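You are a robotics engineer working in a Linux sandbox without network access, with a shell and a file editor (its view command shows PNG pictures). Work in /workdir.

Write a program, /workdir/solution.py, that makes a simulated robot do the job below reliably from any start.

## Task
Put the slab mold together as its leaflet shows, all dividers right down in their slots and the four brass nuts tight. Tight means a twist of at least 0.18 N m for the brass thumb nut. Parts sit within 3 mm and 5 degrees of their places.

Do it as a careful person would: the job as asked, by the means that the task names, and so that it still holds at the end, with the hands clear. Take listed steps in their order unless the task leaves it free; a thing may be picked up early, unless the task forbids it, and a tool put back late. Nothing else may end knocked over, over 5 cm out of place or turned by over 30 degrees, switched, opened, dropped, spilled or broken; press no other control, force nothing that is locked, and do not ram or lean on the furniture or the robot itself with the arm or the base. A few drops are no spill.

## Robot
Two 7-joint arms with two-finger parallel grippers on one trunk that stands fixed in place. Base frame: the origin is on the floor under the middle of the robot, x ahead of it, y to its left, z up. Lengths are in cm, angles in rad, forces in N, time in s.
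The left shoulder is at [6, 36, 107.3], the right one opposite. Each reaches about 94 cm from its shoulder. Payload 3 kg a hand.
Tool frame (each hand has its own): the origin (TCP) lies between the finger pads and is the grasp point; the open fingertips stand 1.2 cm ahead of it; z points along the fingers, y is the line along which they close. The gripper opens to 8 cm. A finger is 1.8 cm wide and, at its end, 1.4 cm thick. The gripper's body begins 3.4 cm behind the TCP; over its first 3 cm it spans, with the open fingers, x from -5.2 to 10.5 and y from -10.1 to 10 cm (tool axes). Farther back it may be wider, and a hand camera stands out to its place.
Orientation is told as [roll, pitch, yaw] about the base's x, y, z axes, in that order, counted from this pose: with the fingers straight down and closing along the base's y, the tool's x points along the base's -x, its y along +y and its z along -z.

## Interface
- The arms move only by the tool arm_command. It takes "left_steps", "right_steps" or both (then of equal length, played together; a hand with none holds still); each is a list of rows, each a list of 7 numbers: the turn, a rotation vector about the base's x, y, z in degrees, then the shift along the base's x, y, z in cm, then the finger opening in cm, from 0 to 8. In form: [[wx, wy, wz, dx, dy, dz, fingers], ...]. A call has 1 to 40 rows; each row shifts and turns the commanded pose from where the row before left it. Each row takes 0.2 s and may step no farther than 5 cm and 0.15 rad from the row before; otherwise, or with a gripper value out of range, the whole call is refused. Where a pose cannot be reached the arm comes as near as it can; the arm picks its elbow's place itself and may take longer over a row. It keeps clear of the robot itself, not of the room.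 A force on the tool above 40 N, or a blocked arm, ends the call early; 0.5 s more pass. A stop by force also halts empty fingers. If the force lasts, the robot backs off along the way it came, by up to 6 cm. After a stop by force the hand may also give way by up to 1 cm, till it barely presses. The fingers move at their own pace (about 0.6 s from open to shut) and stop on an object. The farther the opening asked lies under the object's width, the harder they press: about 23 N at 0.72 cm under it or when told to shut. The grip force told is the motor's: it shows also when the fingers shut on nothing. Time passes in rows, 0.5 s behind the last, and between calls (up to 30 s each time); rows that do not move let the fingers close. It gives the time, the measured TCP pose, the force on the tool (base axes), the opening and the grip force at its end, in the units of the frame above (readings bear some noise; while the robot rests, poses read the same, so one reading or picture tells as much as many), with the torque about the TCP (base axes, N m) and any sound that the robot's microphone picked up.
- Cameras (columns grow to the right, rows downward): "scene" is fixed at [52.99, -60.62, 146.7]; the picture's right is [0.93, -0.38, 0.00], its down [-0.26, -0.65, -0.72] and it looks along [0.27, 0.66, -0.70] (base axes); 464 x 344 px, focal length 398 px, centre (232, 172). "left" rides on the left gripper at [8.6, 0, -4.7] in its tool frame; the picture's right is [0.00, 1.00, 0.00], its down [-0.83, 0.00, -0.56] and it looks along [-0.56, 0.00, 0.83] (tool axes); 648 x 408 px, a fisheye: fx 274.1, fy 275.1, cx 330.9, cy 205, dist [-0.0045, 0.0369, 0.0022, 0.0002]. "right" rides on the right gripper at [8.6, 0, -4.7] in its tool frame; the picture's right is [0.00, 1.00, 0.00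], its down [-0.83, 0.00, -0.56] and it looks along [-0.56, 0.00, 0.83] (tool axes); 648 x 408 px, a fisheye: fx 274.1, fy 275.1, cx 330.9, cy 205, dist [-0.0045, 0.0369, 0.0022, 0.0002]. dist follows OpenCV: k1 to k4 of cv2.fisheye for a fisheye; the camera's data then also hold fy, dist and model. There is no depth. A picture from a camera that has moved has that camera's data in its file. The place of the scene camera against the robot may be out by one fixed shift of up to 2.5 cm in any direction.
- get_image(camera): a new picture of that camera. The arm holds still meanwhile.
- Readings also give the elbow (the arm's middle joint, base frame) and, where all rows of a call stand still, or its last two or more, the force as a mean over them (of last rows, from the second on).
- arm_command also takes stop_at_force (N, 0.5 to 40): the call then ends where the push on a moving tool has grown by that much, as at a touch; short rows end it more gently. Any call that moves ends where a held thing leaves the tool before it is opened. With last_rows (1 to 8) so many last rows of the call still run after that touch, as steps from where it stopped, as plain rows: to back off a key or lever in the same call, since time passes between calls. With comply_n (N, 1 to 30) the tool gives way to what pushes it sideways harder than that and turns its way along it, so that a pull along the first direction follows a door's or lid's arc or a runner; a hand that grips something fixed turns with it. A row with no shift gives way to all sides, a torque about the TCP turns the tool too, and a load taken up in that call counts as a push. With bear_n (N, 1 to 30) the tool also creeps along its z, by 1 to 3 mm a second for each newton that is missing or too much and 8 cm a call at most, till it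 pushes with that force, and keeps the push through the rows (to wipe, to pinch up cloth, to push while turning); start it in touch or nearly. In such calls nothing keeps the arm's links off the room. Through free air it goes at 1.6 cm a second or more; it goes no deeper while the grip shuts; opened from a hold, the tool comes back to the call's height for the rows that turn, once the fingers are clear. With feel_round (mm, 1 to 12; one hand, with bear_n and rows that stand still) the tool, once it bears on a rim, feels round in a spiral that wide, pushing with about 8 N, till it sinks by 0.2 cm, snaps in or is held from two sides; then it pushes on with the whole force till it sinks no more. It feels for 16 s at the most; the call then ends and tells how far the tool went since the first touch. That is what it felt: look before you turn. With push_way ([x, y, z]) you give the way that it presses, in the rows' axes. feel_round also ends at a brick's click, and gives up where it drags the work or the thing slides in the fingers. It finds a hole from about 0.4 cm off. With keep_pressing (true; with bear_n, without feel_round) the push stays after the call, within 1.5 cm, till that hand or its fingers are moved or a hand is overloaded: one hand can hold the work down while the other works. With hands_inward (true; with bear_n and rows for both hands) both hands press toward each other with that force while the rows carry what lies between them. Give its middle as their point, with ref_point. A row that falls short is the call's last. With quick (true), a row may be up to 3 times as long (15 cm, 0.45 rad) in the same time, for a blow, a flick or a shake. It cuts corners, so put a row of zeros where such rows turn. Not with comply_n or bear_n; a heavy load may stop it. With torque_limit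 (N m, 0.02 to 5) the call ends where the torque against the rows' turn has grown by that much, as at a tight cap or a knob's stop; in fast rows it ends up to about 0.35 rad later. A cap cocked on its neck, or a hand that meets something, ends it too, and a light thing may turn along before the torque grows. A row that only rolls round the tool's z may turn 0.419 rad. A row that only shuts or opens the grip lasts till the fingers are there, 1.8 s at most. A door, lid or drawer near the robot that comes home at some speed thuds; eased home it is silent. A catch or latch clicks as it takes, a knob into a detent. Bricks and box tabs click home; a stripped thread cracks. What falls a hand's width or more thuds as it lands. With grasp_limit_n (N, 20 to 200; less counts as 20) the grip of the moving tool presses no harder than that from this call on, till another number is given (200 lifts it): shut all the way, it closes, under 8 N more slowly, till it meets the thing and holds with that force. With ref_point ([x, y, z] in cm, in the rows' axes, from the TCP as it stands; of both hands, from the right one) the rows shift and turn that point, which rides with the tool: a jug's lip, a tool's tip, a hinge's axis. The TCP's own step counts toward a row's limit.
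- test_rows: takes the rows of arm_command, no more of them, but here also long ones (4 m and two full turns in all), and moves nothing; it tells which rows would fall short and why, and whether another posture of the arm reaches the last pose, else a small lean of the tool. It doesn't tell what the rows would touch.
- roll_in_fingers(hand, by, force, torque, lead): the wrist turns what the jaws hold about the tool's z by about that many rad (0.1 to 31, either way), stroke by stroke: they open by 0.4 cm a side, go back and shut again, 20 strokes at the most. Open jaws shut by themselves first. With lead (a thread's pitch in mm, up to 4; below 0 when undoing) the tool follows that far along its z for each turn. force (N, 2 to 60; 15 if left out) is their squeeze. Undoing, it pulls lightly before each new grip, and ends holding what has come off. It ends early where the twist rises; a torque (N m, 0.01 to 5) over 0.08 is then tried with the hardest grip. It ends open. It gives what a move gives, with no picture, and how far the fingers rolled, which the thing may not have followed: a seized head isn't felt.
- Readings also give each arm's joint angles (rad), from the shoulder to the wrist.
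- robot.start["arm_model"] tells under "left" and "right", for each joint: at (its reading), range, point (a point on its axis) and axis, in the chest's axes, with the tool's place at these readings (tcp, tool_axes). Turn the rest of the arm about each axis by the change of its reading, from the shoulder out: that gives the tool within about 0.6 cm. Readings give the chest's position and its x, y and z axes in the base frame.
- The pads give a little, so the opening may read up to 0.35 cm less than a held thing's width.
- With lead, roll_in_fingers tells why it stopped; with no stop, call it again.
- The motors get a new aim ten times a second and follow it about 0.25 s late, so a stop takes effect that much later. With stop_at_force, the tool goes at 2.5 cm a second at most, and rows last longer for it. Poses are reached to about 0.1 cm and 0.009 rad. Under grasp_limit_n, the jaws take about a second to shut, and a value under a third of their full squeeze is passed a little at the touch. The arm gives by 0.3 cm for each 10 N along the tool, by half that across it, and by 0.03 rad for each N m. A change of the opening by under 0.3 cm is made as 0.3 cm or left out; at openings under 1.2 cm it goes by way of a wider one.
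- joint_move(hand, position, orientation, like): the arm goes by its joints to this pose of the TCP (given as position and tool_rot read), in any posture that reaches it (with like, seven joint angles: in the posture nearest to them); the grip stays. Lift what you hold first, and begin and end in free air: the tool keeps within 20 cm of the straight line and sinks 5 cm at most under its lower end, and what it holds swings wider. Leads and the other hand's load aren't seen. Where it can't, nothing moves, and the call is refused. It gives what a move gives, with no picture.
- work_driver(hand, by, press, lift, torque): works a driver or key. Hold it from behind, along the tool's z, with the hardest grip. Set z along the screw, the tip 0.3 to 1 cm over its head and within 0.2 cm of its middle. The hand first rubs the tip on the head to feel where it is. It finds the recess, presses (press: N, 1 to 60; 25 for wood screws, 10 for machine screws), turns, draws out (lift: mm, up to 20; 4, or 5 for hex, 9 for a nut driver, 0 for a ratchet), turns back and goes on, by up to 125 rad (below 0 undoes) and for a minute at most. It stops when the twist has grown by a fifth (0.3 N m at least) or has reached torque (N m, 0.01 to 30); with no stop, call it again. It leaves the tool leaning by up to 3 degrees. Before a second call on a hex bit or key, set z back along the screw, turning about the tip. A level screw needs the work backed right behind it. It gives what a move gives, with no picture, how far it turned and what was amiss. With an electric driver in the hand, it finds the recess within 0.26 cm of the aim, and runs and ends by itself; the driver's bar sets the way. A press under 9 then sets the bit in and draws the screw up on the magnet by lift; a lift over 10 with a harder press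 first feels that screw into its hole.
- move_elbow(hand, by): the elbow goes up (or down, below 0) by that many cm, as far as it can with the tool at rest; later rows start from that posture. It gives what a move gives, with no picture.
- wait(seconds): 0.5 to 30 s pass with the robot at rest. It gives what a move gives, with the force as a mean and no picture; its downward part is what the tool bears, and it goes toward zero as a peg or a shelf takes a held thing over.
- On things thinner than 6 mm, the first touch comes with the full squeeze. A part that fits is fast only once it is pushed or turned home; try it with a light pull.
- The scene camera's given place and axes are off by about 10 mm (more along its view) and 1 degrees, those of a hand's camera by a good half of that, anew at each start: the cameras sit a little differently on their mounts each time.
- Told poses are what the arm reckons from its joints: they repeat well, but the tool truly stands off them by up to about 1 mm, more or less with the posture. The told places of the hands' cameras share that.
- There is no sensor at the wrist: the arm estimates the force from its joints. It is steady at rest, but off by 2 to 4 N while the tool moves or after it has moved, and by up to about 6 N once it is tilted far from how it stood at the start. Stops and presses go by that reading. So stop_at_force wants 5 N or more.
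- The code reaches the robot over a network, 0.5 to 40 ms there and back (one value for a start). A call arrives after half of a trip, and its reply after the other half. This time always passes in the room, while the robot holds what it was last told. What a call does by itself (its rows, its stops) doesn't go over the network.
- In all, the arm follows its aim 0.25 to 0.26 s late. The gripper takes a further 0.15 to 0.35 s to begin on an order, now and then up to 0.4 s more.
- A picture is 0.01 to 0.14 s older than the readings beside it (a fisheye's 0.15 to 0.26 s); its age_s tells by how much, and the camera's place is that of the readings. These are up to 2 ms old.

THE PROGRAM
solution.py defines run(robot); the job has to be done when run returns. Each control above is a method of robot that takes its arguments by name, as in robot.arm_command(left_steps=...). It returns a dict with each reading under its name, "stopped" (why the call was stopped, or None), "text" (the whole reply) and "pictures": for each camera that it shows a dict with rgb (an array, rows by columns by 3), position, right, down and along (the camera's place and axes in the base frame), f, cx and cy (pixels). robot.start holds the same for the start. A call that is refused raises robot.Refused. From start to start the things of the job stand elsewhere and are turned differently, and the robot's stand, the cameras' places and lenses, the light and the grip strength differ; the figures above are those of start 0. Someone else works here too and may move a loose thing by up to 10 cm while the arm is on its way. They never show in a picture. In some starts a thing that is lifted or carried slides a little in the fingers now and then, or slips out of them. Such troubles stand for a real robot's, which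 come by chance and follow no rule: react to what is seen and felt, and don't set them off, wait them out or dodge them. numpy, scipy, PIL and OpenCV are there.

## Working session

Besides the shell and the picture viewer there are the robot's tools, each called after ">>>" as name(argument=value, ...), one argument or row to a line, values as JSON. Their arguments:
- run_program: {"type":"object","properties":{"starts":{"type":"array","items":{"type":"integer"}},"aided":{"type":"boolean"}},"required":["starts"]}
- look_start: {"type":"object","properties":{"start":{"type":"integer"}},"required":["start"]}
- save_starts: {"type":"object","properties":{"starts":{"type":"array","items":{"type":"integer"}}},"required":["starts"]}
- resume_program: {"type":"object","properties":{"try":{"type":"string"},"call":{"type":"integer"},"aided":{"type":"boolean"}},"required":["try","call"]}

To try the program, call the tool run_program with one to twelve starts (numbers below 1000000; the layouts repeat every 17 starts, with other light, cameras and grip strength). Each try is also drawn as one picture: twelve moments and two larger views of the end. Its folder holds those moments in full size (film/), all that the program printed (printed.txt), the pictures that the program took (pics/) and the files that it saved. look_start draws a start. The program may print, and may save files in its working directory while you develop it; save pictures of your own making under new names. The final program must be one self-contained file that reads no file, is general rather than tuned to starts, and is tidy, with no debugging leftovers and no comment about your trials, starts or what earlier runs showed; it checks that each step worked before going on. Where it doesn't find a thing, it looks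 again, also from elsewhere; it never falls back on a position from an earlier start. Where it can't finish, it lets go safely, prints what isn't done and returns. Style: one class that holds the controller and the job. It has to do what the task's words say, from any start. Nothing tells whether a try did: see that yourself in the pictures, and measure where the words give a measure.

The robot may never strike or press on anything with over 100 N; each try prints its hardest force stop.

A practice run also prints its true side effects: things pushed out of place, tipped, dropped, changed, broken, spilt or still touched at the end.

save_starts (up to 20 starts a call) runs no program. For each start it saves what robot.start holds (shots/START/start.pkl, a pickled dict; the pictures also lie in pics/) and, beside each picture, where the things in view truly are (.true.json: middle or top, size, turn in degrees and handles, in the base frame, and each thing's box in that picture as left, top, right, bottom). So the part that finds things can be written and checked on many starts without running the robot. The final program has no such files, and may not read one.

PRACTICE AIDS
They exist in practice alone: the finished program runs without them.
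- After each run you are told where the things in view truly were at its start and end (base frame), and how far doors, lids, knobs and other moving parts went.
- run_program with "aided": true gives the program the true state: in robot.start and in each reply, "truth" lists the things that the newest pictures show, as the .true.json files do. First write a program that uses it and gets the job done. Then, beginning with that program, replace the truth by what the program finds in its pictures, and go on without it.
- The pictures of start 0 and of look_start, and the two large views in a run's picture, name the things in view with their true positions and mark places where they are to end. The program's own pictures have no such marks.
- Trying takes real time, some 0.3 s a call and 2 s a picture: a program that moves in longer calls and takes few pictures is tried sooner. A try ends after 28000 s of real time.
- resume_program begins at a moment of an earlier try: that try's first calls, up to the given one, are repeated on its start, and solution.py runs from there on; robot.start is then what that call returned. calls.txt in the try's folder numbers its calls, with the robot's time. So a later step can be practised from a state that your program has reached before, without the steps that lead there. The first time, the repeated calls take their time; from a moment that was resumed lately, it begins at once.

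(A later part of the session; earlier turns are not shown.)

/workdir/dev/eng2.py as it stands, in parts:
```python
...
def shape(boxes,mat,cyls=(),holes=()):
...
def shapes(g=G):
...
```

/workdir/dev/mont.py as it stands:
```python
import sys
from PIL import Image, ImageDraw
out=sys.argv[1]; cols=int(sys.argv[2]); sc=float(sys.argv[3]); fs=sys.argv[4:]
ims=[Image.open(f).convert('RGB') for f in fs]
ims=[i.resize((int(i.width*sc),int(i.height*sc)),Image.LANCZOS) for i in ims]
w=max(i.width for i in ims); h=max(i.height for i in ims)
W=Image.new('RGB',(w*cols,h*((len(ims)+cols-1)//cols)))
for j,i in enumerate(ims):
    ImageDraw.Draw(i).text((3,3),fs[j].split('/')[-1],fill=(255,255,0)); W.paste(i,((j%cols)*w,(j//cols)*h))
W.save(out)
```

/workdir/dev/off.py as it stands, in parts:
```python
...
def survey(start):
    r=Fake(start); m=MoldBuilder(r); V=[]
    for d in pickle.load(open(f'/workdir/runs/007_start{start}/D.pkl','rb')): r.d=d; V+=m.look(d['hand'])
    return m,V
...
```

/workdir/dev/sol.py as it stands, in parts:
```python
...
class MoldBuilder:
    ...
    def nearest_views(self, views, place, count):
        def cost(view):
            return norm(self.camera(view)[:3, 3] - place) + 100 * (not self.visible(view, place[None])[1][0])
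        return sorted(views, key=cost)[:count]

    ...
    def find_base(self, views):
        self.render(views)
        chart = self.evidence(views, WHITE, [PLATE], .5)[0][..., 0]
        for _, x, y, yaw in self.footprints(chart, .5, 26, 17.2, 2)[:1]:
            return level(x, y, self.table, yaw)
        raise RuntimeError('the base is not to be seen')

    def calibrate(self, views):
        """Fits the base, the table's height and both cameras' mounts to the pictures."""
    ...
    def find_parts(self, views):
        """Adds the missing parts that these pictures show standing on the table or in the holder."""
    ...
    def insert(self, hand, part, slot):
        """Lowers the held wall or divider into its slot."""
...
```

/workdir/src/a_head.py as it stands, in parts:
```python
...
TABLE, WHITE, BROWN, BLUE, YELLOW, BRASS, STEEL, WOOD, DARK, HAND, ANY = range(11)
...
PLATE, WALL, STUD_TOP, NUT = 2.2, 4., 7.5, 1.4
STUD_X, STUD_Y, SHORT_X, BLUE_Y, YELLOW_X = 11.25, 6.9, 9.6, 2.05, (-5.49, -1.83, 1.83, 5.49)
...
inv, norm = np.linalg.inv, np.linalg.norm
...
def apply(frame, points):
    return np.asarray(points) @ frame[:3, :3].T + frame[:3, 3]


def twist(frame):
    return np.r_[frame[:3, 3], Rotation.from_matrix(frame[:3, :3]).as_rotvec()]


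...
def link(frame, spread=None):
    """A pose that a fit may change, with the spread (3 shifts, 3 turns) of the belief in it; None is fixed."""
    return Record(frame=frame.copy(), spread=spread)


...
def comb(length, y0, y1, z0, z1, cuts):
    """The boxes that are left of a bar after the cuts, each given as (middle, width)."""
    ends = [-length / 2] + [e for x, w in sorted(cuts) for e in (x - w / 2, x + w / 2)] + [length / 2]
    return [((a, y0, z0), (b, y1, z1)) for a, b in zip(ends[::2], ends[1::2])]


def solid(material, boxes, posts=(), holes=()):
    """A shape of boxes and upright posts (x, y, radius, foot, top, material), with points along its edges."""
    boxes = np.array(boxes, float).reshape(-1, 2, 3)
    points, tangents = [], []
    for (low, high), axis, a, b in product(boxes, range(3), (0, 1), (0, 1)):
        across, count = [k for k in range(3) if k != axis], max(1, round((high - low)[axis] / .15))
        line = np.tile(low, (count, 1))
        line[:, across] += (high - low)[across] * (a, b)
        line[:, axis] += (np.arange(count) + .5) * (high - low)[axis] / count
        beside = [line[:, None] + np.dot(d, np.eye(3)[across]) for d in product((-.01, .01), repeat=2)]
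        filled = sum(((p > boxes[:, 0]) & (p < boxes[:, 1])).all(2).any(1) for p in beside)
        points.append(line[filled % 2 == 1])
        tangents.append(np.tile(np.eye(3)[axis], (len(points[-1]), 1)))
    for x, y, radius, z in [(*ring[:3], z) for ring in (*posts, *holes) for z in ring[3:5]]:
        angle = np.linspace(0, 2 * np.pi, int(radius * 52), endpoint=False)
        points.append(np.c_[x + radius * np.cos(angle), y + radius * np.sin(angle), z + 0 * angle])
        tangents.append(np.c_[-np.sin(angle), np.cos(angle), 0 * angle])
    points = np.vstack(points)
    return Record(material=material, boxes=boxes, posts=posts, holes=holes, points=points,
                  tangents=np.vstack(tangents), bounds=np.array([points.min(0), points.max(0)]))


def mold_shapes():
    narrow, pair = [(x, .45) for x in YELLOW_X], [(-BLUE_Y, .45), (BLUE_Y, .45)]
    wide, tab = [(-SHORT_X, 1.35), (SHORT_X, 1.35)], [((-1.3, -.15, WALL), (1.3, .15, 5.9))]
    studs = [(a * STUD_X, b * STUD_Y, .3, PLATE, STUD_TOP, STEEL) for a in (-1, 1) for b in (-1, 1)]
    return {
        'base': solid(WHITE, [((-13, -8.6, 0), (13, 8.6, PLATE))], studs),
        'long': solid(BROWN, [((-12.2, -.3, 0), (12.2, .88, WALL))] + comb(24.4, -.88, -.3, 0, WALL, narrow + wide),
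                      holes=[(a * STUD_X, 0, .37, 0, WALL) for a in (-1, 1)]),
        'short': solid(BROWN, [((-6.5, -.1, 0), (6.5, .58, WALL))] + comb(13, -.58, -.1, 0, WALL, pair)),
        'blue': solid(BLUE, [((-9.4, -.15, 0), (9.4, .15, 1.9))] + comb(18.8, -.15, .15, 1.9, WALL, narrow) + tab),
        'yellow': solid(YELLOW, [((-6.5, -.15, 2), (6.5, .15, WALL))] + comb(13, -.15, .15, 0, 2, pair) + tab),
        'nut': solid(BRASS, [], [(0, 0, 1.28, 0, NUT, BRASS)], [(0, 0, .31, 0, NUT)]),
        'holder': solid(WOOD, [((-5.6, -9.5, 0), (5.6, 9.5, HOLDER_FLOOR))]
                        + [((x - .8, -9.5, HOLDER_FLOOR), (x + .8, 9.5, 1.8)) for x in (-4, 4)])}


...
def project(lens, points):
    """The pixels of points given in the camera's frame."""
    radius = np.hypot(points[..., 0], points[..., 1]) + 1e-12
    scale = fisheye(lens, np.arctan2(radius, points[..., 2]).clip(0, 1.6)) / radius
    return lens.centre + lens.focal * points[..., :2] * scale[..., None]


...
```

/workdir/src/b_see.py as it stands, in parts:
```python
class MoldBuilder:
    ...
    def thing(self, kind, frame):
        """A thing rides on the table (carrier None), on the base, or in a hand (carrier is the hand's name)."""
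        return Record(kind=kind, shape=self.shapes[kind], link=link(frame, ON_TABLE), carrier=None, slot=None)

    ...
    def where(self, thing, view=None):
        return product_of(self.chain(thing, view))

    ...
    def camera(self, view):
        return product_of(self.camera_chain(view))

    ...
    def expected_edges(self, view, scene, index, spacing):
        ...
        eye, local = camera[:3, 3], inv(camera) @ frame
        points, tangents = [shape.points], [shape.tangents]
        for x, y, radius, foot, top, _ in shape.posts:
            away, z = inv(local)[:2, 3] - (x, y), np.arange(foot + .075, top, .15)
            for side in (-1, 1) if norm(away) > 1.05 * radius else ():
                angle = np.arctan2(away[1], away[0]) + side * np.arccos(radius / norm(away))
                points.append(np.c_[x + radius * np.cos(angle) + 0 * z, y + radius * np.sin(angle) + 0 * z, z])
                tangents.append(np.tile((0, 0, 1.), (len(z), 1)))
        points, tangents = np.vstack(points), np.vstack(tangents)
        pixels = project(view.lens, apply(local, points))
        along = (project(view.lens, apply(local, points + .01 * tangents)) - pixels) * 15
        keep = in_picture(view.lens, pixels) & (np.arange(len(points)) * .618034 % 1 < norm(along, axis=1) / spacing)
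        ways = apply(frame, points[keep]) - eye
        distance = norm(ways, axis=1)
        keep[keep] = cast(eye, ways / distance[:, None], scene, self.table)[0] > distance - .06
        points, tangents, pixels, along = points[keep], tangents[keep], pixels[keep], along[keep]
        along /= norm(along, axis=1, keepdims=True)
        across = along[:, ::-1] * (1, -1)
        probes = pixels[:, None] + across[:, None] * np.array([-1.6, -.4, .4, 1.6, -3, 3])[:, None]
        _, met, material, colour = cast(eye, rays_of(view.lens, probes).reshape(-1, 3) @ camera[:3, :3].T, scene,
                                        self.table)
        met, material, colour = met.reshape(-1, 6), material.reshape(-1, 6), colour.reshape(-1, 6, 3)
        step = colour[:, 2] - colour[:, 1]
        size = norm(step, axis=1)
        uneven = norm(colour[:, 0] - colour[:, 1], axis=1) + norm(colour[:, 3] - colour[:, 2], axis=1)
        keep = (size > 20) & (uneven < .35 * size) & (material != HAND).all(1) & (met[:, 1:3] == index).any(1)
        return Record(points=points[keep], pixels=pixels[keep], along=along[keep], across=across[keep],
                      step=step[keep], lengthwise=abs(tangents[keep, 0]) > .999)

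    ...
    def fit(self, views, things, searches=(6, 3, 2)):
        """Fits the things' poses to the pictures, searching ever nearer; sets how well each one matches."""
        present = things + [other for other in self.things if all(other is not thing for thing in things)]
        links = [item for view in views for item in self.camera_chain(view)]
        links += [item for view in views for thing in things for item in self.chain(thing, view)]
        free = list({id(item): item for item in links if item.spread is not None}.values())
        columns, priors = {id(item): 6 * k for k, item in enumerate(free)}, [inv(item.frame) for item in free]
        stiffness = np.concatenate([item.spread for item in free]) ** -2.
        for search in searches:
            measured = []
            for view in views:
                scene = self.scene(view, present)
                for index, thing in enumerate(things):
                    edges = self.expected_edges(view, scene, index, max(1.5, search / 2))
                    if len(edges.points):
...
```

```bash
cd /workdir && cat runs/008_start0/log.txt | cut -c1-220; ls runs/008_start0/fit
```

```text
101 119s found missing [] b(80,7)81 l(82,29)74 l(83,24)58 s(64,19)85 s(64,-2)79 b(72,-11)70 b(72,-15)76 y(71,-28)77 y(71,-18)70 y(71,-25)72 y(71,-21)71 n(77,36)95 n(72,40)93 n(86,34)92 n(66,30)89 h(71,-20)36
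101 119s found missing [] b(80,7)81 l(82,29)74 l(83,24)58 s(64,19)85 s(64,-2)79 b(72,-11)70 b(72,-15)76 y(71,-28)77 y(71,-18)70 y(71,-25)72 y(71,-21)71 n(77,36)95 n(72,40)93 n(86,34)92 n(66,30)89 h(71,-20)36
101 119s === STEP 0 the first long wall
108 162s   measure True long[T] m0.59 n370 [81.81 28.91 74.01 -0.71 -0.14 -1.88] base m0.88 n519 [79.99  6.78 73.88] 
112 168s   measure True long[T] m0.70 n200 [81.81 28.91 74.01  0.02 -0.1  -2.01] base m0.93 n252 [79.88  6.71 73.9 ] 
114 170s approach True long left cost 2.2 off 0.0 lean 0 skew 0.00 [81.81 28.91 74.01]
115 172s grip left 0.0 1.8 23.2
119 176s   measure True long[left] m0.61 n148 [ 0.   -0.01  0.04 -0.04  0.14  0.11] base m0.88 n576 [80.01  6.81 73.89] 
125 184s   measure True long[left] m0.78 n152 [ 0.01 -0.    0.03  0.13  0.02 -0.01] base m0.81 n307 [80.06  6.88 73.9 ] 
125 184s   miss 0.086 [0.76 0.67] h 8.02 F [-0.7, 0.2, -1.4] M [0.05, -0.08, 0.09]
128 186s   measure True long[left] m0.73 n151 [ 0.01 -0.    0.03  0.24  0.   -0.  ] base m0.81 n292 [80.05  6.89 73.91] 
128 186s   miss 0.085 [0.09 0.  ] h 8.03 F [-2.0, -0.7, -1.4] M [0.21, -0.29, 0.08]
131 189s   measure True long[left] m0.76 n151 [ 0.01 -0.01  0.03  0.32  0.01  0.01] base m0.80 n292 [80.05  6.89 73.92] 
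131 189s   miss 0.088 [ 0.07 -0.01] h 8.04 F [-2.1, -0.6, -1.0] M [0.2, -0.29, 0.11]
134 191s   measure True long[left] m0.73 n150 [ 0.01 -0.01  0.03  0.44 -0.02 -0.01] base m0.79 n296 [80.05  6.88 73.92] 
134 191s   miss 0.018 [0.04 0.07] h 8.05 F [-0.7, -1.2, -0.6] M [0.15, -0.22, 0.06]
137 194s   measure True long[left] m0.73 n152 [ 0.01 -0.01  0.03  0.52 -0.05 -0.  ] base m0.80 n284 [80.06  6.89 73.93] 
137 194s   miss 0.025 [-0.01  0.01] h 7.06 F [0.7, -0.4, -0.4] M [0.06, 0.0, 0.1]
140 198s   measure True long[left] m0.73 n153 [-0.   -0.01  0.03  0.61 -0.14 -0.02] base m0.85 n242 [80.12  6.8  73.93] 
140 198s   miss 0.108 [0.07 0.04] h 5.06 F [-1.1, -1.4, -0.5] M [0.12, -0.04, 0.0]
143 202s   measure True long[left] m0.68 n152 [-0.01 -0.01  0.04  0.62 -0.1  -0.02] base m0.95 n266 [80.04  6.87 73.95] 
143 202s   miss 0.029 [0.12 0.1 ] h 2.23 F [-0.6, -1.4, 3.2] M [0.21, -0.14, -0.02]
144 205s grip left 3.0 3.01 0.0
146 208s === STEP 1 drawing the base within reach
152 215s   measure True short[T] m0.82 n233 [ 63.86  18.68  73.94   0.1    0.08 -67.02] base m0.83 n352 [79.91  6.83 73.95] 
156 221s   measure True short[T] m0.79 n237 [ 63.89  18.55  73.95  -0.43  -0.08 -67.17] base m0.68 n120 [79.89  6.82 73.97] 
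158 223s approach True short left cost -1.3 off 0.0 lean 0 skew 0.00 [63.89 18.55 73.95]
159 225s grip left 0.0 1.21 23.2
163 230s   measure True short[left] m0.76 n152 [ 0.13  0.   -0.07 -0.07  0.34 -0.05] base m0.79 n327 [79.91  6.85 73.97] 
169 235s   measure True short[left] m0.79 n152 [ 0.13  0.   -0.09  0.03  0.66 -0.07] base m0.74 n261 [80.03  6.92 73.96] 
172 242s grip left 2.4 2.39 0.1
180 252s   measure True short[T] m0.66 n237 [ 63.67  -2.    73.94  -0.17  -0.26 125.02] base m0.85 n244 [79.89  6.94 73.97] 
184 258s   measure True short[T] m0.67 n148 [ 63.7   -2.08  73.99  -0.14  -0.21 124.99] base m0.97 n76 [79.71  6.94 73.96] 
186 260s approach True short left cost 4.2 off 4.1 lean -15 skew 0.00 [63.7  -2.08 73.99]
187 262s grip left 0.0 1.21 23.2
191 267s   measure True short[left] m0.80 n78 [-0.03  0.01  0.17  0.02 -0.16  0.05] base m0.77 n408 [79.91  6.94 73.96] 
197 273s   measure True short[left] m0.88 n84 [ 0.08 -0.01  0.02 -0.05  0.53  0.03] base m0.72 n310 [80.01  6.92 73.94] 
200 280s grip left 2.4 2.39 0.1
206 287s   measure True long[B] m0.77 n358 [ 0.07  6.82  2.38 -0.42 -0.44 -0.04] base m0.78 n463 [80.04  6.91 73.95] 
210 292s   measure True long[B] m0.71 n223 [-0.04  6.87  2.27  0.41  0.05  0.01] base m0.71 n139 [80.06  6.91 73.96] 
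212 293s approach True long left cost 0.5 off 0.0 lean 0 skew 0.00 [73.19  6.88 76.23]
213 296s grip left 0.0 1.8 22.8
215 304s grip left 3.0 3.01 0.0
219 308s   measure True base[T] m0.67 n528 [66.37  6.82 73.91  0.03 -0.05 90.  ] base m0.67 n528 [66.37  6.82 73.91] 
219 308s === STEP 2 the second long wall
225 316s   measure True long[T] m0.61 n352 [83.   24.25 74.   -0.08 -0.04  2.55] base m0.84 n147 [66.37  6.77 73.89] 
229 322s   measure True long[T] m0.70 n222 [83.03 24.14 74.01 -1.76 -0.23  2.55] base m0.76 n50 [66.39  6.72 73.89] 
231 324s approach True long left cost 2.0 off -0.0 lean -5 skew 0.00 [83.03 24.14 74.01]
232 326s grip left 0.0 1.8 23.0
236 330s   measure True long[left] m0.75 n165 [ 0.07  0.   -0.05  0.03  0.4   0.01] base m0.82 n170 [66.36  6.77 73.88] 
242 338s   measure True long[left] m0.77 n167 [ 0.07 -0.   -0.05 -0.    0.41 -0.03] base m0.86 n52 [66.4   6.74 73.88] 
242 338s   miss 0.221 [0.75 0.64] h 7.98 F [-0.9, -2.5, -0.9] M [0.29, -0.11, 0.07]
245 341s   measure True long[left] m0.77 n165 [ 0.07 -0.   -0.05 -0.04  0.39 -0.01] base m0.78 n42 [66.4   6.74 73.87] 
245 341s   miss 0.123 [-0.01 -0.04] h 7.98 F [-0.5, -1.7, -0.2] M [0.18, -0.06, 0.01]
248 343s   measure True long[left] m0.79 n165 [ 0.07 -0.   -0.05 -0.01  0.41 -0.03] base m0.77 n43 [66.41  6.76 73.87] 
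248 343s   miss 0.116 [-0.01 -0.06] h 7.98 F [-0.4, -1.8, -0.2] M [0.19, -0.03, 0.0]
251 345s   measure True long[left] m0.77 n166 [ 0.07 -0.   -0.05 -0.02  0.41 -0.03] base m0.78 n42 [66.39  6.76 73.87] 
251 345s   miss 0.141 [-0.01 -0.05] h 7.98 F [-0.4, -1.8, -0.3] M [0.21, -0.04, 0.01]
254 347s   measure True long[left] m0.77 n167 [ 0.07 -0.   -0.05 -0.02  0.42 -0.03] base m0.81 n43 [66.4   6.69 73.87] 
254 347s   miss 0.153 [ 0.03 -0.  ] h 7.98 F [-1.2, -2.3, -1.2] M [0.25, -0.12, -0.03]
256 350s STOP arm_command stopped in row 6 (left hand): the force on the tool changed by as much as was asked; the commanded pose now lies on the row's line, as far along as the tool got
256 350s TEXT left_position: [73.37, 6.55, 84.6] | left_tool_rot: [0.002, -0.094, -1.583] | left_ft_force: [-1.8, -0.8, 0.9] | left_moment: [0.16, -0.17, -0.03] | left_grip_width: 1.8 | left_gripper_force: 23.0 | right_p
256 350s NOT ARRIVED left [73.31  6.57 83.92] [73.37, 6.55, 84.6] [0.152, 0.859, 0.321, 1.415, -0.201, 0.867, -1.094] [-1.8, -0.8, 0.9]
258 351s   measure True long[left] m0.79 n163 [ 0.07 -0.   -0.06  0.04  0.36 -0.02] base m0.83 n42 [66.41  6.69 73.87] 
258 351s   miss 0.098 [0.71 0.73] h 6.97 F [-1.4, -1.9, 1.3] M [0.27, -0.13, -0.01]
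261 353s   measure True long[left] m0.80 n165 [ 0.07  0.   -0.05  0.08  0.39 -0.06] base m0.78 n42 [66.34  6.71 73.87] 
261 353s   miss 0.099 [-0.02 -0.05] h 7.97 F [-0.7, -0.6, 0.4] M [0.08, -0.07, -0.02]
264 355s   measure True long[left] m0.77 n163 [ 0.07 -0.   -0.05  0.04  0.37 -0.03] base m0.78 n42 [66.35  6.71 73.87] 
264 355s   miss 0.083 [-0.02 -0.04] h 7.97 F [-0.9, -0.7, 0.3] M [0.09, -0.09, -0.02]
267 357s   measure True long[left] m0.79 n165 [ 0.07 -0.   -0.05  0.07  0.38 -0.05] base m0.78 n42 [66.34  6.7  73.86] 
267 357s   miss 0.046 [-0.01 -0.04] h 7.96 F [-0.5, -0.6, 0.4] M [0.09, -0.04, -0.03]
268 359s STOP arm_command stopped in row 5 (left hand): the force on the tool changed by as much as was asked; the commanded pose now lies on the row's line, as far along as the tool got
268 359s TEXT left_position: [73.29, 6.61, 84.61] | left_tool_rot: [-0.003, -0.092, -1.576] | left_ft_force: [-1.9, 0.7, 0.1] | left_moment: [0.07, -0.12, -0.08] | left_grip_width: 1.8 | left_gripper_force: 22.7 | right_
268 359s NOT ARRIVED left [73.25  6.6  83.9 ] [73.29, 6.61, 84.61] [0.152, 0.859, 0.319, 1.415, -0.199, 0.873, -1.089] [-1.9, 0.7, 0.1]
270 360s   measure True long[left] m0.79 n165 [ 0.07 -0.01 -0.05  0.12  0.3  -0.02] base m0.80 n42 [66.37  6.7  73.86] 
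270 360s   miss 0.043 [0.72 0.72] h 6.96 F [-1.6, 0.7, -0.2] M [-0.06, -0.08, -0.05]
273 363s   measure True long[left] m0.77 n167 [ 0.07 -0.   -0.05  0.16  0.33 -0.04] base m0.80 n42 [66.39  6.7  73.86] 
273 363s   miss 0.103 [-0.01 -0.02] h 7.96 F [-0.7, -0.5, -1.1] M [0.12, -0.02, -0.05]
276 365s   measure True long[left] m0.77 n165 [ 0.07 -0.   -0.05  0.1   0.33 -0.01] base m0.78 n42 [66.39  6.69 73.85] 
276 365s   miss 0.086 [-0.01 -0.02] h 7.96 F [-0.7, -0.7, -1.4] M [0.14, -0.03, -0.05]
279 367s   measure True long[left] m0.79 n165 [ 0.07 -0.   -0.05  0.14  0.33 -0.04] base m0.80 n42 [66.38  6.68 73.85] 
279 367s   miss 0.086 [-0.01 -0.02] h 7.95 F [-0.8, -0.5, -1.1] M [0.1, -0.05, -0.04]
282 369s   measure True long[left] m0.79 n163 [ 0.07 -0.   -0.05  0.08  0.33 -0.04] base m0.80 n42 [66.39  6.67 73.85] 
282 369s   miss 0.079 [-0.04  0.04] h 7.95 F [-1.0, -0.1, -1.1] M [0.02, -0.07, -0.03]
285 371s   measure True long[left] m0.77 n163 [ 0.07 -0.   -0.05  0.05  0.33 -0.03] base m0.78 n42 [66.37  6.66 73.85] 
285 371s   miss 0.056 [-0.03  0.04] h 7.95 F [-1.3, 0.2, -0.9] M [0.01, -0.09, -0.04]
286 373s STOP arm_command stopped in row 6 (left hand): the force on the tool changed by as much as was asked; the commanded pose now lies on the row's line, as far along as the tool got
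286 373s TEXT left_position: [73.32, 6.51, 84.59] | left_tool_rot: [0.005, -0.096, -1.587] | left_ft_force: [-1.2, 0.6, 0.1] | left_moment: [-0.04, -0.12, 0.01] | left_grip_width: 1.8 | left_gripper_force: 23.3 | right_p
286 373s NOT ARRIVED left [73.28  6.54 83.89] [73.32, 6.51, 84.59] [0.15, 0.857, 0.321, 1.421, -0.202, 0.862, -1.096] [-1.2, 0.6, 0.1]
288 374s   measure True long[left] m0.74 n165 [ 0.07 -0.   -0.06  0.08  0.44 -0.03] base m0.76 n42 [66.35  6.64 73.85] 
288 374s   miss 0.069 [0.71 0.75] h 6.95 F [-1.5, -0.5, 0.4] M [0.01, -0.1, 0.05]
291 376s   measure True long[left] m0.77 n168 [ 0.07 -0.   -0.06  0.06  0.44 -0.05] base m0.76 n42 [66.34  6.66 73.85] 
291 376s   miss 0.055 [ 0.03 -0.03] h 7.95 F [-2.1, 1.1, -2.3] M [-0.2, -0.09, -0.03]
294 379s   measure True long[left] m0.80 n167 [ 0.07 -0.   -0.06  0.1   0.42 -0.04] base m0.79 n44 [66.37  6.63 73.85] 
294 379s   miss 0.114 [0.06 0.03] h 7.95 F [-1.1, -0.8, -1.9] M [-0.01, -0.02, -0.03]
297 381s   measure True long[left] m0.80 n167 [ 0.07 -0.   -0.06  0.15  0.42 -0.04] base m0.81 n44 [66.39  6.63 73.85] 
297 381s   miss 0.140 [0.06 0.04] h 7.95 F [-1.1, -0.8, -2.1] M [-0.01, 0.02, -0.04]
300 383s   measure True long[left] m0.76 n167 [ 0.07 -0.   -0.06  0.15  0.44 -0.05] base m0.77 n43 [66.39  6.62 73.84] 
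300 383s   miss 0.138 [0.07 0.04] h 7.95 F [-1.0, -0.7, -1.8] M [-0.01, 0.01, -0.05]
303 385s   measure True long[left] m0.77 n166 [ 0.07 -0.   -0.06  0.09  0.43 -0.05] base m0.78 n42 [66.36  6.61 73.84] 
303 385s   miss 0.060 [ 0.02 -0.01] h 7.94 F [-1.4, -1.4, -0.4] M [0.12, -0.04, -0.08]
304 387s STOP arm_command stopped in row 5 (left hand): the force on the tool changed by as much as was asked; the commanded pose now lies on the row's line, as far along as the tool got
304 387s TEXT left_position: [73.37, 6.47, 84.61] | left_tool_rot: [-0.004, -0.093, -1.585] | left_ft_force: [-2.3, -1.3, 1.6] | left_moment: [0.13, -0.14, 0.07] | left_grip_width: 1.8 | left_gripper_force: 23.3 | right_
304 387s NOT ARRIVED left [73.3   6.5  83.87] [73.37, 6.47, 84.61] [0.152, 0.864, 0.321, 1.407, -0.201, 0.878, -1.096] [-2.3, -1.3, 1.6]
306 388s   measure True long[left] m0.77 n166 [ 0.07 -0.   -0.06  0.1   0.29 -0.03] base m0.80 n42 [66.36  6.59 73.84] 
306 388s   miss 0.064 [0.74 0.76] h 6.94 F [-2.1, -0.7, 2.7] M [0.34, -0.03, 0.08]
309 390s   measure True long[left] m0.77 n164 [ 0.07 -0.   -0.06  0.06  0.3  -0.01] base m0.74 n42 [66.29  6.63 73.84] 
309 390s   miss 0.082 [-0.06  0.03] h 7.94 F [-2.5, -1.3, -1.7] M [0.15, -0.16, -0.01]
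312 392s   measure True long[left] m0.79 n163 [ 0.07 -0.   -0.06  0.16  0.3  -0.04] base m0.70 n43 [66.29  6.63 73.84] 
312 392s   miss 0.121 [-0.1  -0.02] h 7.94 F [-1.6, -1.6, -2.5] M [0.16, -0.05, -0.01]
315 394s   measure True long[left] m0.77 n165 [ 0.07 -0.   -0.06  0.1   0.3  -0.03] base m0.82 n46 [66.47  6.68 73.84] 
315 394s   miss 0.449 [-0.04  0.05] h 7.94 F [-1.9, -1.4, -3.1] M [0.15, -0.06, -0.03]
318 396s   measure True long[left] m0.74 n164 [ 0.07 -0.   -0.06  0.12  0.34 -0.05] base m0.83 n44 [66.45  6.72 73.84] 
318 396s   miss 0.101 [-0.04  0.04] h 7.94 F [-1.0, -2.2, -0.8] M [0.23, 0.03, 0.08]
321 399s   measure True long[left] m0.76 n163 [ 0.07 -0.   -0.06  0.13  0.32 -0.04] base m0.81 n44 [66.52  6.7  73.84] 
321 399s   miss 0.065 [-0.06  0.02] h 7.94 F [-0.4, -2.3, 0.2] M [0.3, 0.09, 0.03]
324 402s   measure True long[left] m0.79 n167 [ 0.07 -0.01 -0.06  0.19  0.34  0.01] base m0.82 n41 [66.42  6.67 73.84] 
324 402s   miss 0.082 [0.   0.08] h 6.94 F [-1.1, 0.1, 0.5] M [0.11, 0.0, -0.07]
327 406s   measure True long[left] m0.80 n169 [ 0.06 -0.01 -0.06  0.31  0.28  0.34] base m0.85 n36 [66.39  6.64 73.84] 
327 406s   miss 0.142 [-0.06 -0.01] h 4.94 F [0.7, -1.4, 0.8] M [0.38, 0.11, -0.29]
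330 411s   measure True long[left] m0.79 n170 [ 0.05 -0.01 -0.05  0.7   0.3   0.36] base m0.25 n4 [66.39  6.64 73.84] ['long0.27/252']
330 411s   miss 0.132 [0.24 0.28] h 2.09 F [-2.6, 0.5, 4.9] M [0.24, 0.0, -0.31]
331 414s FAILED Traceback (most recent call last):
  File "solution.py", line 1130, in run
    step()
    ~~~~^^
  File "solution.py", line 1043, in <lambda>
    yield 'the second long wall', lambda: self.install('long', far)
                                          ~~~~~~~~~~~~^^^^^^^^^^^^^
  File "solution.py", line 976, in install
    raise RuntimeError('insert failed')
RuntimeError: insert failed

331 414s end the second long wall RuntimeError('insert failed')
108_left.jpg
112_left.jpg
119_left.jpg
125_left.jpg
128_left.jpg
131_left.jpg
134_left.jpg
137_left.jpg
140_left.jpg
143_left.jpg
152_left.jpg
156_left.jpg
163_left.jpg
169_left.jpg
180_left.jpg
184_left.jpg
191_left.jpg
197_left.jpg
206_left.jpg
210_left.jpg
219_left.jpg
225_left.jpg
229_left.jpg
236_left.jpg
242_left.jpg
245_left.jpg
248_left.jpg
251_left.jpg
254_left.jpg
258_left.jpg
261_left.jpg
264_left.jpg
267_left.jpg
270_left.jpg
273_left.jpg
276_left.jpg
279_left.jpg
282_left.jpg
285_left.jpg
288_left.jpg
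291_left.jpg
294_left.jpg
297_left.jpg
300_left.jpg
303_left.jpg
306_left.jpg
309_left.jpg
312_left.jpg
315_left.jpg
318_left.jpg
321_left.jpg
324_left.jpg
327_left.jpg
330_left.jpg
```

View /workdir/runs/008_start0/film.png

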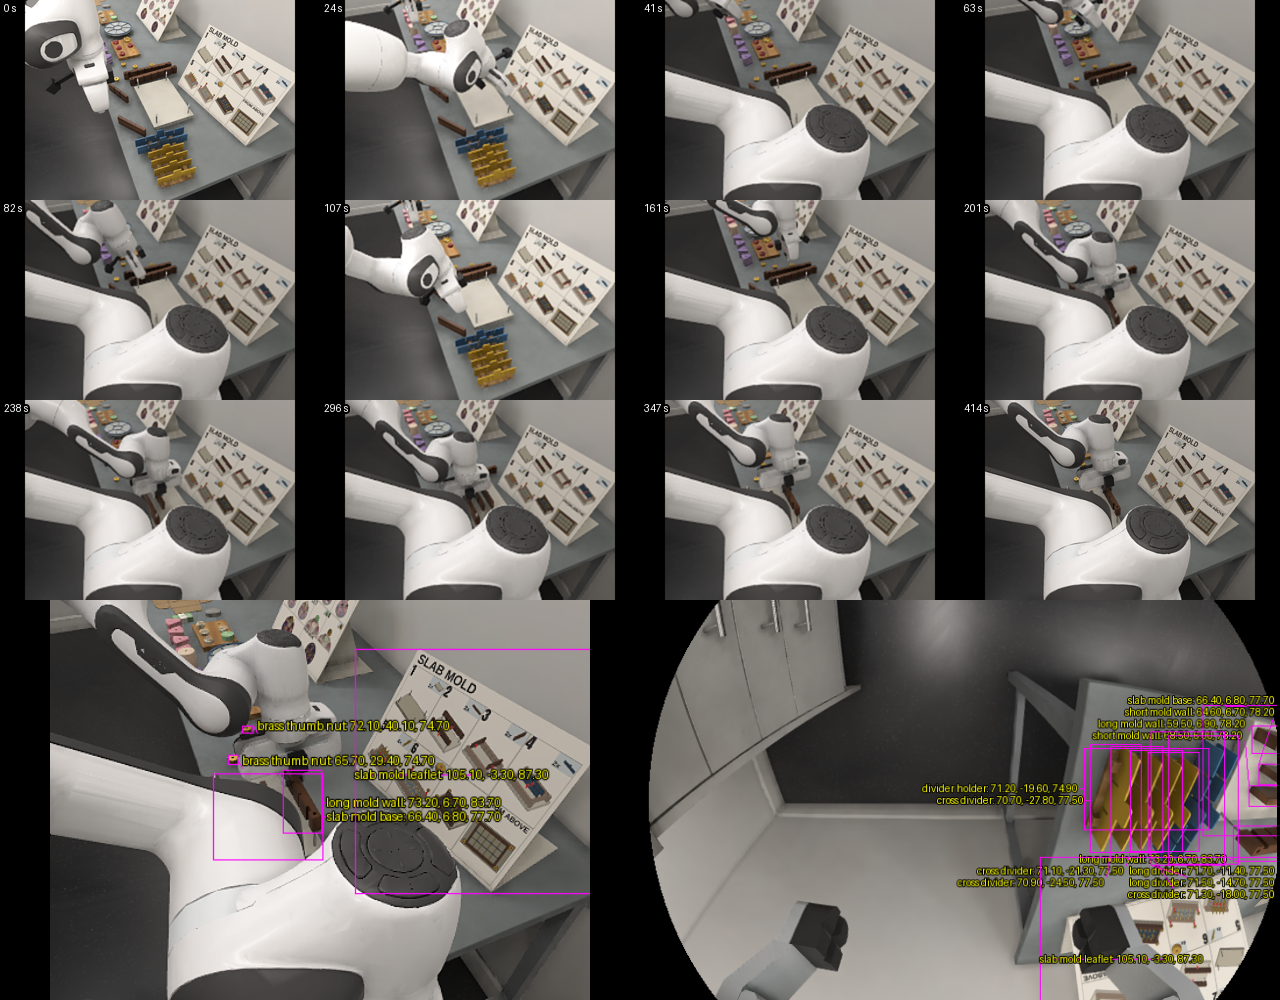

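```bash
cd /workdir && python3 dev/mont.py v/a.png 2 0.62 runs/008_start0/fit/{134,143,254,330}_left.jpg
```

```text
(no output)
```

View /workdir/v/a.png

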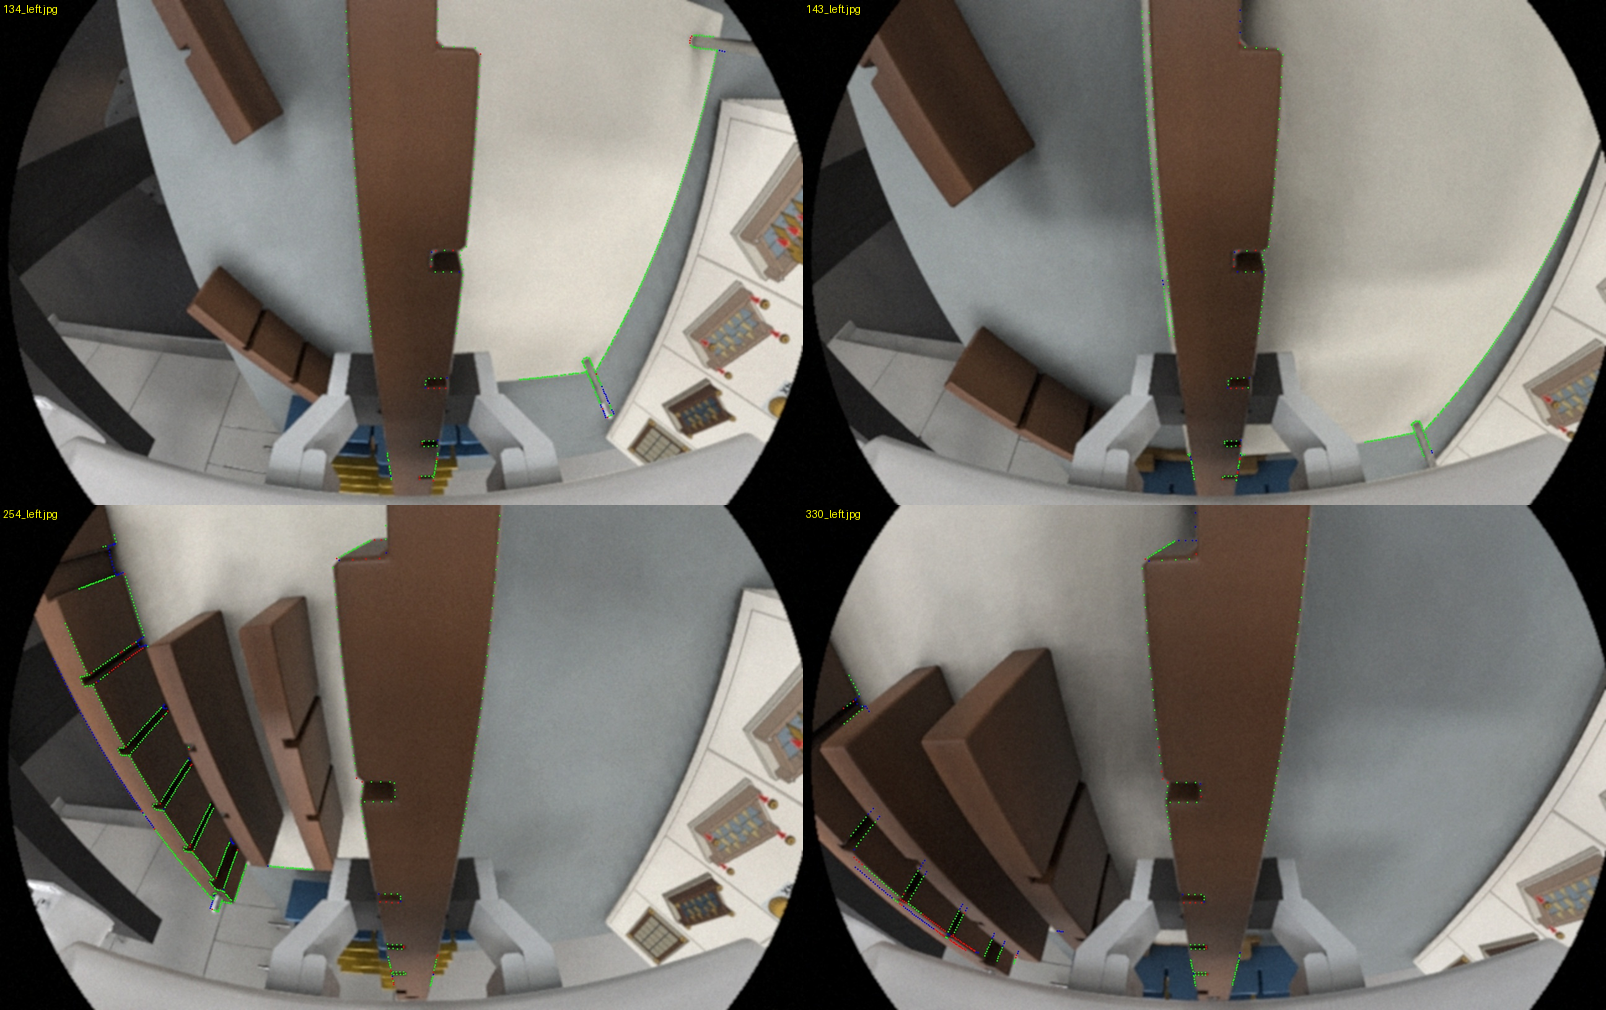

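```bash
cd /workdir && export OMP_NUM_THREADS=1 && cp -r src src_v1 && python3 - <<'E'
import re
p='src/a_head.py'; s=open(p).read()
s=s.replace('''    return Record(frame=frame.copy(), spread=spread)''','''    return Record(frame=frame.copy(), belief=frame.copy(), spread=spread)''')
s=s.replace('''def solid(material, boxes, posts=(), holes=()):
    """A shape of boxes and upright posts (x, y, radius, foot, top, material), with points along its edges."""
    boxes = np.array(boxes, float).reshape(-1, 2, 3)
    points, tangents = [], []''','''def solid(material, boxes, posts=(), holes=(), rounding=0.):
    """A shape of boxes and upright posts (x, y, radius, foot, top, material), with points along its edges."""
    boxes = np.array(boxes, float).reshape(-1, 2, 3)
    points, tangents, outward = [], [], []''')
s=s.replace('''        beside = [line[:, None] + np.dot(d, np.eye(3)[across]) for d in product((-.01, .01), repeat=2)]
        filled = sum(((p > boxes[:, 0]) & (p < boxes[:, 1])).all(2).any(1) for p in beside)
        points.append(line[filled % 2 == 1])
        tangents.append(np.tile(np.eye(3)[axis], (len(points[-1]), 1)))''','''        corners = np.dot(list(product((-1, 1), repeat=2)), np.eye(3)[across])
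        beside = (line[:, None] - .01 * corners)[:, :, None]
        filled = ((beside > boxes[:, 0]) & (beside < boxes[:, 1])).all(3).any(2)
        edge = filled.sum(1) % 2 == 1
        points.append(line[edge])
        tangents.append(np.tile(np.eye(3)[axis], (edge.sum(), 1)))
        outward.append((filled @ corners * (filled.sum(1, keepdims=True) == 1))[edge])''')
s=s.replace('''        tangents.append(np.c_[-np.sin(angle), np.cos(angle), 0 * angle])
    points = np.vstack(points)
    return Record(material=material, boxes=boxes, posts=posts, holes=holes, points=points,
                  tangents=np.vstack(tangents), bounds''','''        tangents.append(np.c_[-np.sin(angle), np.cos(angle), 0 * angle])
        outward.append(0 * points[-1])
    points = np.vstack(points)
    return Record(material=material, boxes=boxes, posts=posts, holes=holes, points=points, rounding=rounding,
                  tangents=np.vstack(tangents), outward=np.vstack(outward), bounds''')
open(p,'w').write(s)
p='src/b_see.py'; s=open(p).read()
s=s.replace('''        points, tangents = np.vstack(points), np.vstack(tangents)
        pixels''','''        points, tangents = np.vstack(points), np.vstack(tangents)
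        outward = np.vstack([shape.outward, 0 * points[len(shape.points):]])
        pixels''')
s=s.replace('''        points, tangents, pixels, along = points[keep], tangents[keep], pixels[keep], along[keep]
''','''        points, tangents, outward, pixels, along = (a[keep] for a in (points, tangents, outward, pixels, along))
''')
s=s.replace('''        return Record(points=points[keep], pixels=pixels[keep], along''','''        aside = np.cross(tangents, points - inv(local)[:3, 3])
        aside /= norm(aside, axis=1, keepdims=True)
        jut = (aside * outward).sum(1, keepdims=True)
        points = (points - shape.rounding * aside * np.where(abs(jut) > 1, jut - np.sign(jut), .29 * jut))[keep]
        return Record(points=points, pixels=project(view.lens, apply(local, points)), along''')
s=s.replace("[inv(item.frame) for item in free]","[inv(item.belief) for item in free]")
open(p,'w').write(s)
E
cat > dev/t_round.py <<'E'
import sys; sys.path.insert(0,'/workdir/dev')
from off import *
for s in (0,4,9):
    m,V=survey(s)
    m.base=m.thing('base',m.find_base(V)); m.things=[m.base]; m.calibrate(V)
    W=[v for v in V if norm(m.camera(v)[:2,3]-m.base.link.frame[:2,3])<26]
    for r in (0,.1,.2,.3,.4):
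        m.shapes['base'].rounding=r
        for mo in m.mount.values(): mo.spread=(.6,.6,1.5,.01,.01,.01)
        m.base.link.spread=(1,1,.5,.001,.001,.1)
        ms=m.fit(W,[m.base],(3,2,2))
        x=np.concatenate([e.miss for e in ms]); w=np.concatenate([e.weight for e in ms]); g=(w>.5)&(abs(x)<1.5)
        print(s,r,m.base.link.frame[:3,3],'match %.3f rms %.3f'%(m.base.match,x[g].std()),[twist(inv(mo.belief)@mo.frame)*[1,1,1,1e3,1e3,1e3] for mo in m.mount.values()][0])
E
python3 dev/t_round.py
```

```text
0 0 [80.01  6.88 73.87] match 0.786 rms 0.249 [-0.05  0.25 -0.82 -4.87  1.28  1.2 ]
0 0.1 [79.99  6.89 73.92] match 0.784 rms 0.233 [-0.06  0.25 -0.79 -4.96  1.7   1.62]
0 0.2 [79.98  6.89 73.96] match 0.783 rms 0.249 [-0.07  0.24 -0.76 -4.99  2.11  2.13]
0 0.3 [79.96  6.89 74.  ] match 0.769 rms 0.306 [-0.09  0.23 -0.71 -5.09  2.59  2.7 ]
0 0.4 [79.94  6.9  74.04] match 0.729 rms 0.361 [-0.1   0.22 -0.66 -5.29  3.12  3.13]
4 0 [80.04  6.88 73.96] match 0.816 rms 0.239 [0.68 0.16 0.44 4.34 6.1  5.36]
4 0.1 [80.03  6.88 74.01] match 0.814 rms 0.224 [0.67 0.16 0.46 4.27 6.53 5.84]
4 0.2 [80.01  6.88 74.07] match 0.808 rms 0.244 [0.66 0.16 0.48 4.28 6.96 6.24]
4 0.3 [79.99  6.89 74.12] match 0.792 rms 0.302 [0.64 0.17 0.51 4.29 7.5  6.55]
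4 0.4 [79.96  6.89 74.17] match 0.751 rms 0.355 [0.63 0.17 0.54 4.42 7.99 6.86]
9 0 [80.05  6.79 73.93] match 0.818 rms 0.237 [ 0.93  0.03  1.3   3.34 -9.77 -4.78]
9 0.1 [80.03  6.79 73.98] match 0.817 rms 0.221 [ 0.92  0.02  1.32  3.22 -9.22 -4.36]
9 0.2 [80.01  6.79 74.03] match 0.809 rms 0.249 [ 0.91  0.03  1.34  3.21 -8.67 -4.  ]
9 0.3 [79.99  6.79 74.08] match 0.783 rms 0.308 [ 0.89  0.03  1.37  3.28 -8.11 -3.63]
9 0.4 [79.97  6.79 74.12] match 0.749 rms 0.345 [ 0.88  0.04  1.41  3.42 -7.6  -3.21]
```

```bash
cd /workdir && export OMP_NUM_THREADS=1 && sed -i "s/'base': solid(WHITE, \[((-13, -8.6, 0), (13, 8.6, PLATE))\], studs),/'base': solid(WHITE, [((-13, -8.6, 0), (13, 8.6, PLATE))], studs, rounding=.1),/" src/a_head.py && cat > dev/t_round.py <<'E'
import sys; sys.path.insert(0,'/workdir/dev')
from off import *
res={}
for s in (0,4):
    m,V=survey(s)
    m.base=m.thing('base',m.find_base(V)); m.things=[m.base]; m.calibrate(V); m.find_parts(V)
    for kind in ('long','short'):
      for hw,gw,r in ([(.88,.45,0),(.9,.45,.1),(.9,.45,.15),(.9,.45,.2),(.9,.4,.1),(.9,.5,.1),(.9,.35,.1),(.88,.45,.1)]):
        narrow, pair = [(x, gw) for x in YELLOW_X], [(-BLUE_Y, gw), (BLUE_Y, gw)]
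        wide=[(-SHORT_X, .9+gw), (SHORT_X, .9+gw)]
        sh=solid(BROWN, [((-12.2, -.3, 0), (12.2, hw, WALL))] + comb(24.4, -hw, -.3, 0, WALL, narrow + wide),holes=[(a * STUD_X, 0, .37, 0, WALL) for a in (-1, 1)],rounding=r) if kind=='long' else solid(BROWN, [((-6.5, -.1, 0), (6.5, hw-.3, WALL))] + comb(13, .3-hw, -.1, 0, WALL, pair),rounding=r)
        for t in m.things:
            if t.kind==kind:
                t.shape=sh; t.link.belief=t.link.frame.copy(); t.link.belief[2,3]=m.table
                ms=m.fit(m.nearest_views(V,t.link.frame[:3,3],6),[t],(3,2))
                x=np.concatenate([e.miss for e in ms]); w=np.concatenate([e.weight for e in ms]); g=(w>.5)&(abs(x)<1.5)
                res.setdefault((kind,hw,gw,r),[]).append((t.match,x[g].std(),t.link.frame[2,3]-m.table))
for k,v in res.items(): print(k,np.mean(v,0).round(3).tolist())
E
python3 dev/t_round.py
```

```text
('long', 0.88, 0.45, 0) [0.696, 0.315, 0.04]
('long', 0.9, 0.45, 0.1) [0.698, 0.301, 0.08]
('long', 0.9, 0.45, 0.15) [0.698, 0.315, 0.106]
('long', 0.9, 0.45, 0.2) [0.696, 0.356, 0.132]
('long', 0.9, 0.4, 0.1) [0.696, 0.31, 0.082]
('long', 0.9, 0.5, 0.1) [0.697, 0.325, 0.074]
('long', 0.9, 0.35, 0.1) [0.699, 0.348, 0.082]
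('long', 0.88, 0.45, 0.1) [0.69, 0.302, 0.096]
('short', 0.88, 0.45, 0) [0.792, 0.338, -0.026]
('short', 0.9, 0.45, 0.1) [0.808, 0.31, 0.034]
('short', 0.9, 0.45, 0.15) [0.805, 0.317, 0.082]
('short', 0.9, 0.45, 0.2) [0.804, 0.352, 0.128]
('short', 0.9, 0.4, 0.1) [0.81, 0.319, 0.033]
('short', 0.9, 0.5, 0.1) [0.807, 0.329, 0.031]
('short', 0.9, 0.35, 0.1) [0.809, 0.346, 0.037]
('short', 0.88, 0.45, 0.1) [0.791, 0.337, 0.069]
```

```bash
cd /workdir && python3 - <<'E'
from PIL import Image
a=Image.open('runs/008_start0/pics/'+sorted(f for f in __import__('os').listdir('runs/008_start0/pics') if f.endswith('left.png'))[20])
import os; print(sorted(os.listdir('runs/008_start0/pics'))[:100:2])
E
```

```text
['000_left.json', '000_right.json', '000_scene.json', '007_right.json', '011_right.json', '014_right.json', '018_right.json', '021_right.json', '025_right.json', '028_right.json', '032_right.json', '040_left.json', '043_left.json', '047_left.json', '050_left.json', '054_left.json', '057_left.json', '061_left.json', '064_left.json', '068_left.json', '071_left.json', '078_left.json', '084_left.json', '089_left.json', '095_left.json', '103_right.json', '109_right.json', '115_right.json', '120_right.json', '129_left.json', '133_left.json', '141_left.json', '148_left.json', '151_left.json', '154_left.json', '158_left.json', '161_left.json', '164_left.json', '168_left.json', '178_left.json', '182_left.json', '190_left.json', '196_left.json', '209_left.json', '213_left.json', '221_left.json', '227_left.json', '237_left.json', '241_left.json', '251_left.json']
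```

```bash
cd /workdir && head -20 runs/008_start0/calls.txt | cut -c1-200; wc -l runs/008_start0/calls.txt; tail -3 runs/008_start0/calls.txt | cut -c1-200; cat runs/008_start0/pics/148_left.json; du -sh runs; df -h . | tail -1
```

```text
1 1.7 s joint_move
2 2.8 s arm_command
3 8.7 s arm_command
4 10.0 s arm_command
5 11.2 s wait
6 11.3 s get_image
7 12.6 s arm_command
8 13.8 s wait
9 13.9 s get_image
10 15.2 s arm_command
11 16.4 s wait
12 16.4 s get_image
13 17.8 s arm_command
14 19.0 s wait
15 19.0 s get_image
16 20.6 s arm_command
17 21.8 s wait
18 21.8 s get_image
19 23.1 s arm_command
20 24.4 s wait
331 runs/008_start0/calls.txt
329 410.7 s wait
330 410.7 s get_image
331 414.4 s arm_command
{"position": [73.09, 15.41, 90.53], "right": [1.0, -0.0015, -0.0035], "down": [0.0008, -0.825, 0.5651], "along": [-0.0038, -0.5651, -0.825], "f": 274.1, "cx": 330.9, "cy": 205.0, "fy": 275.1, "dist": [-0.0045, 0.0369, 0.0022, 0.0002], "model": "fisheye", "age_s": 0.205}498M	runs
/dev/vda        252G  1.9G   80G   3% /
```

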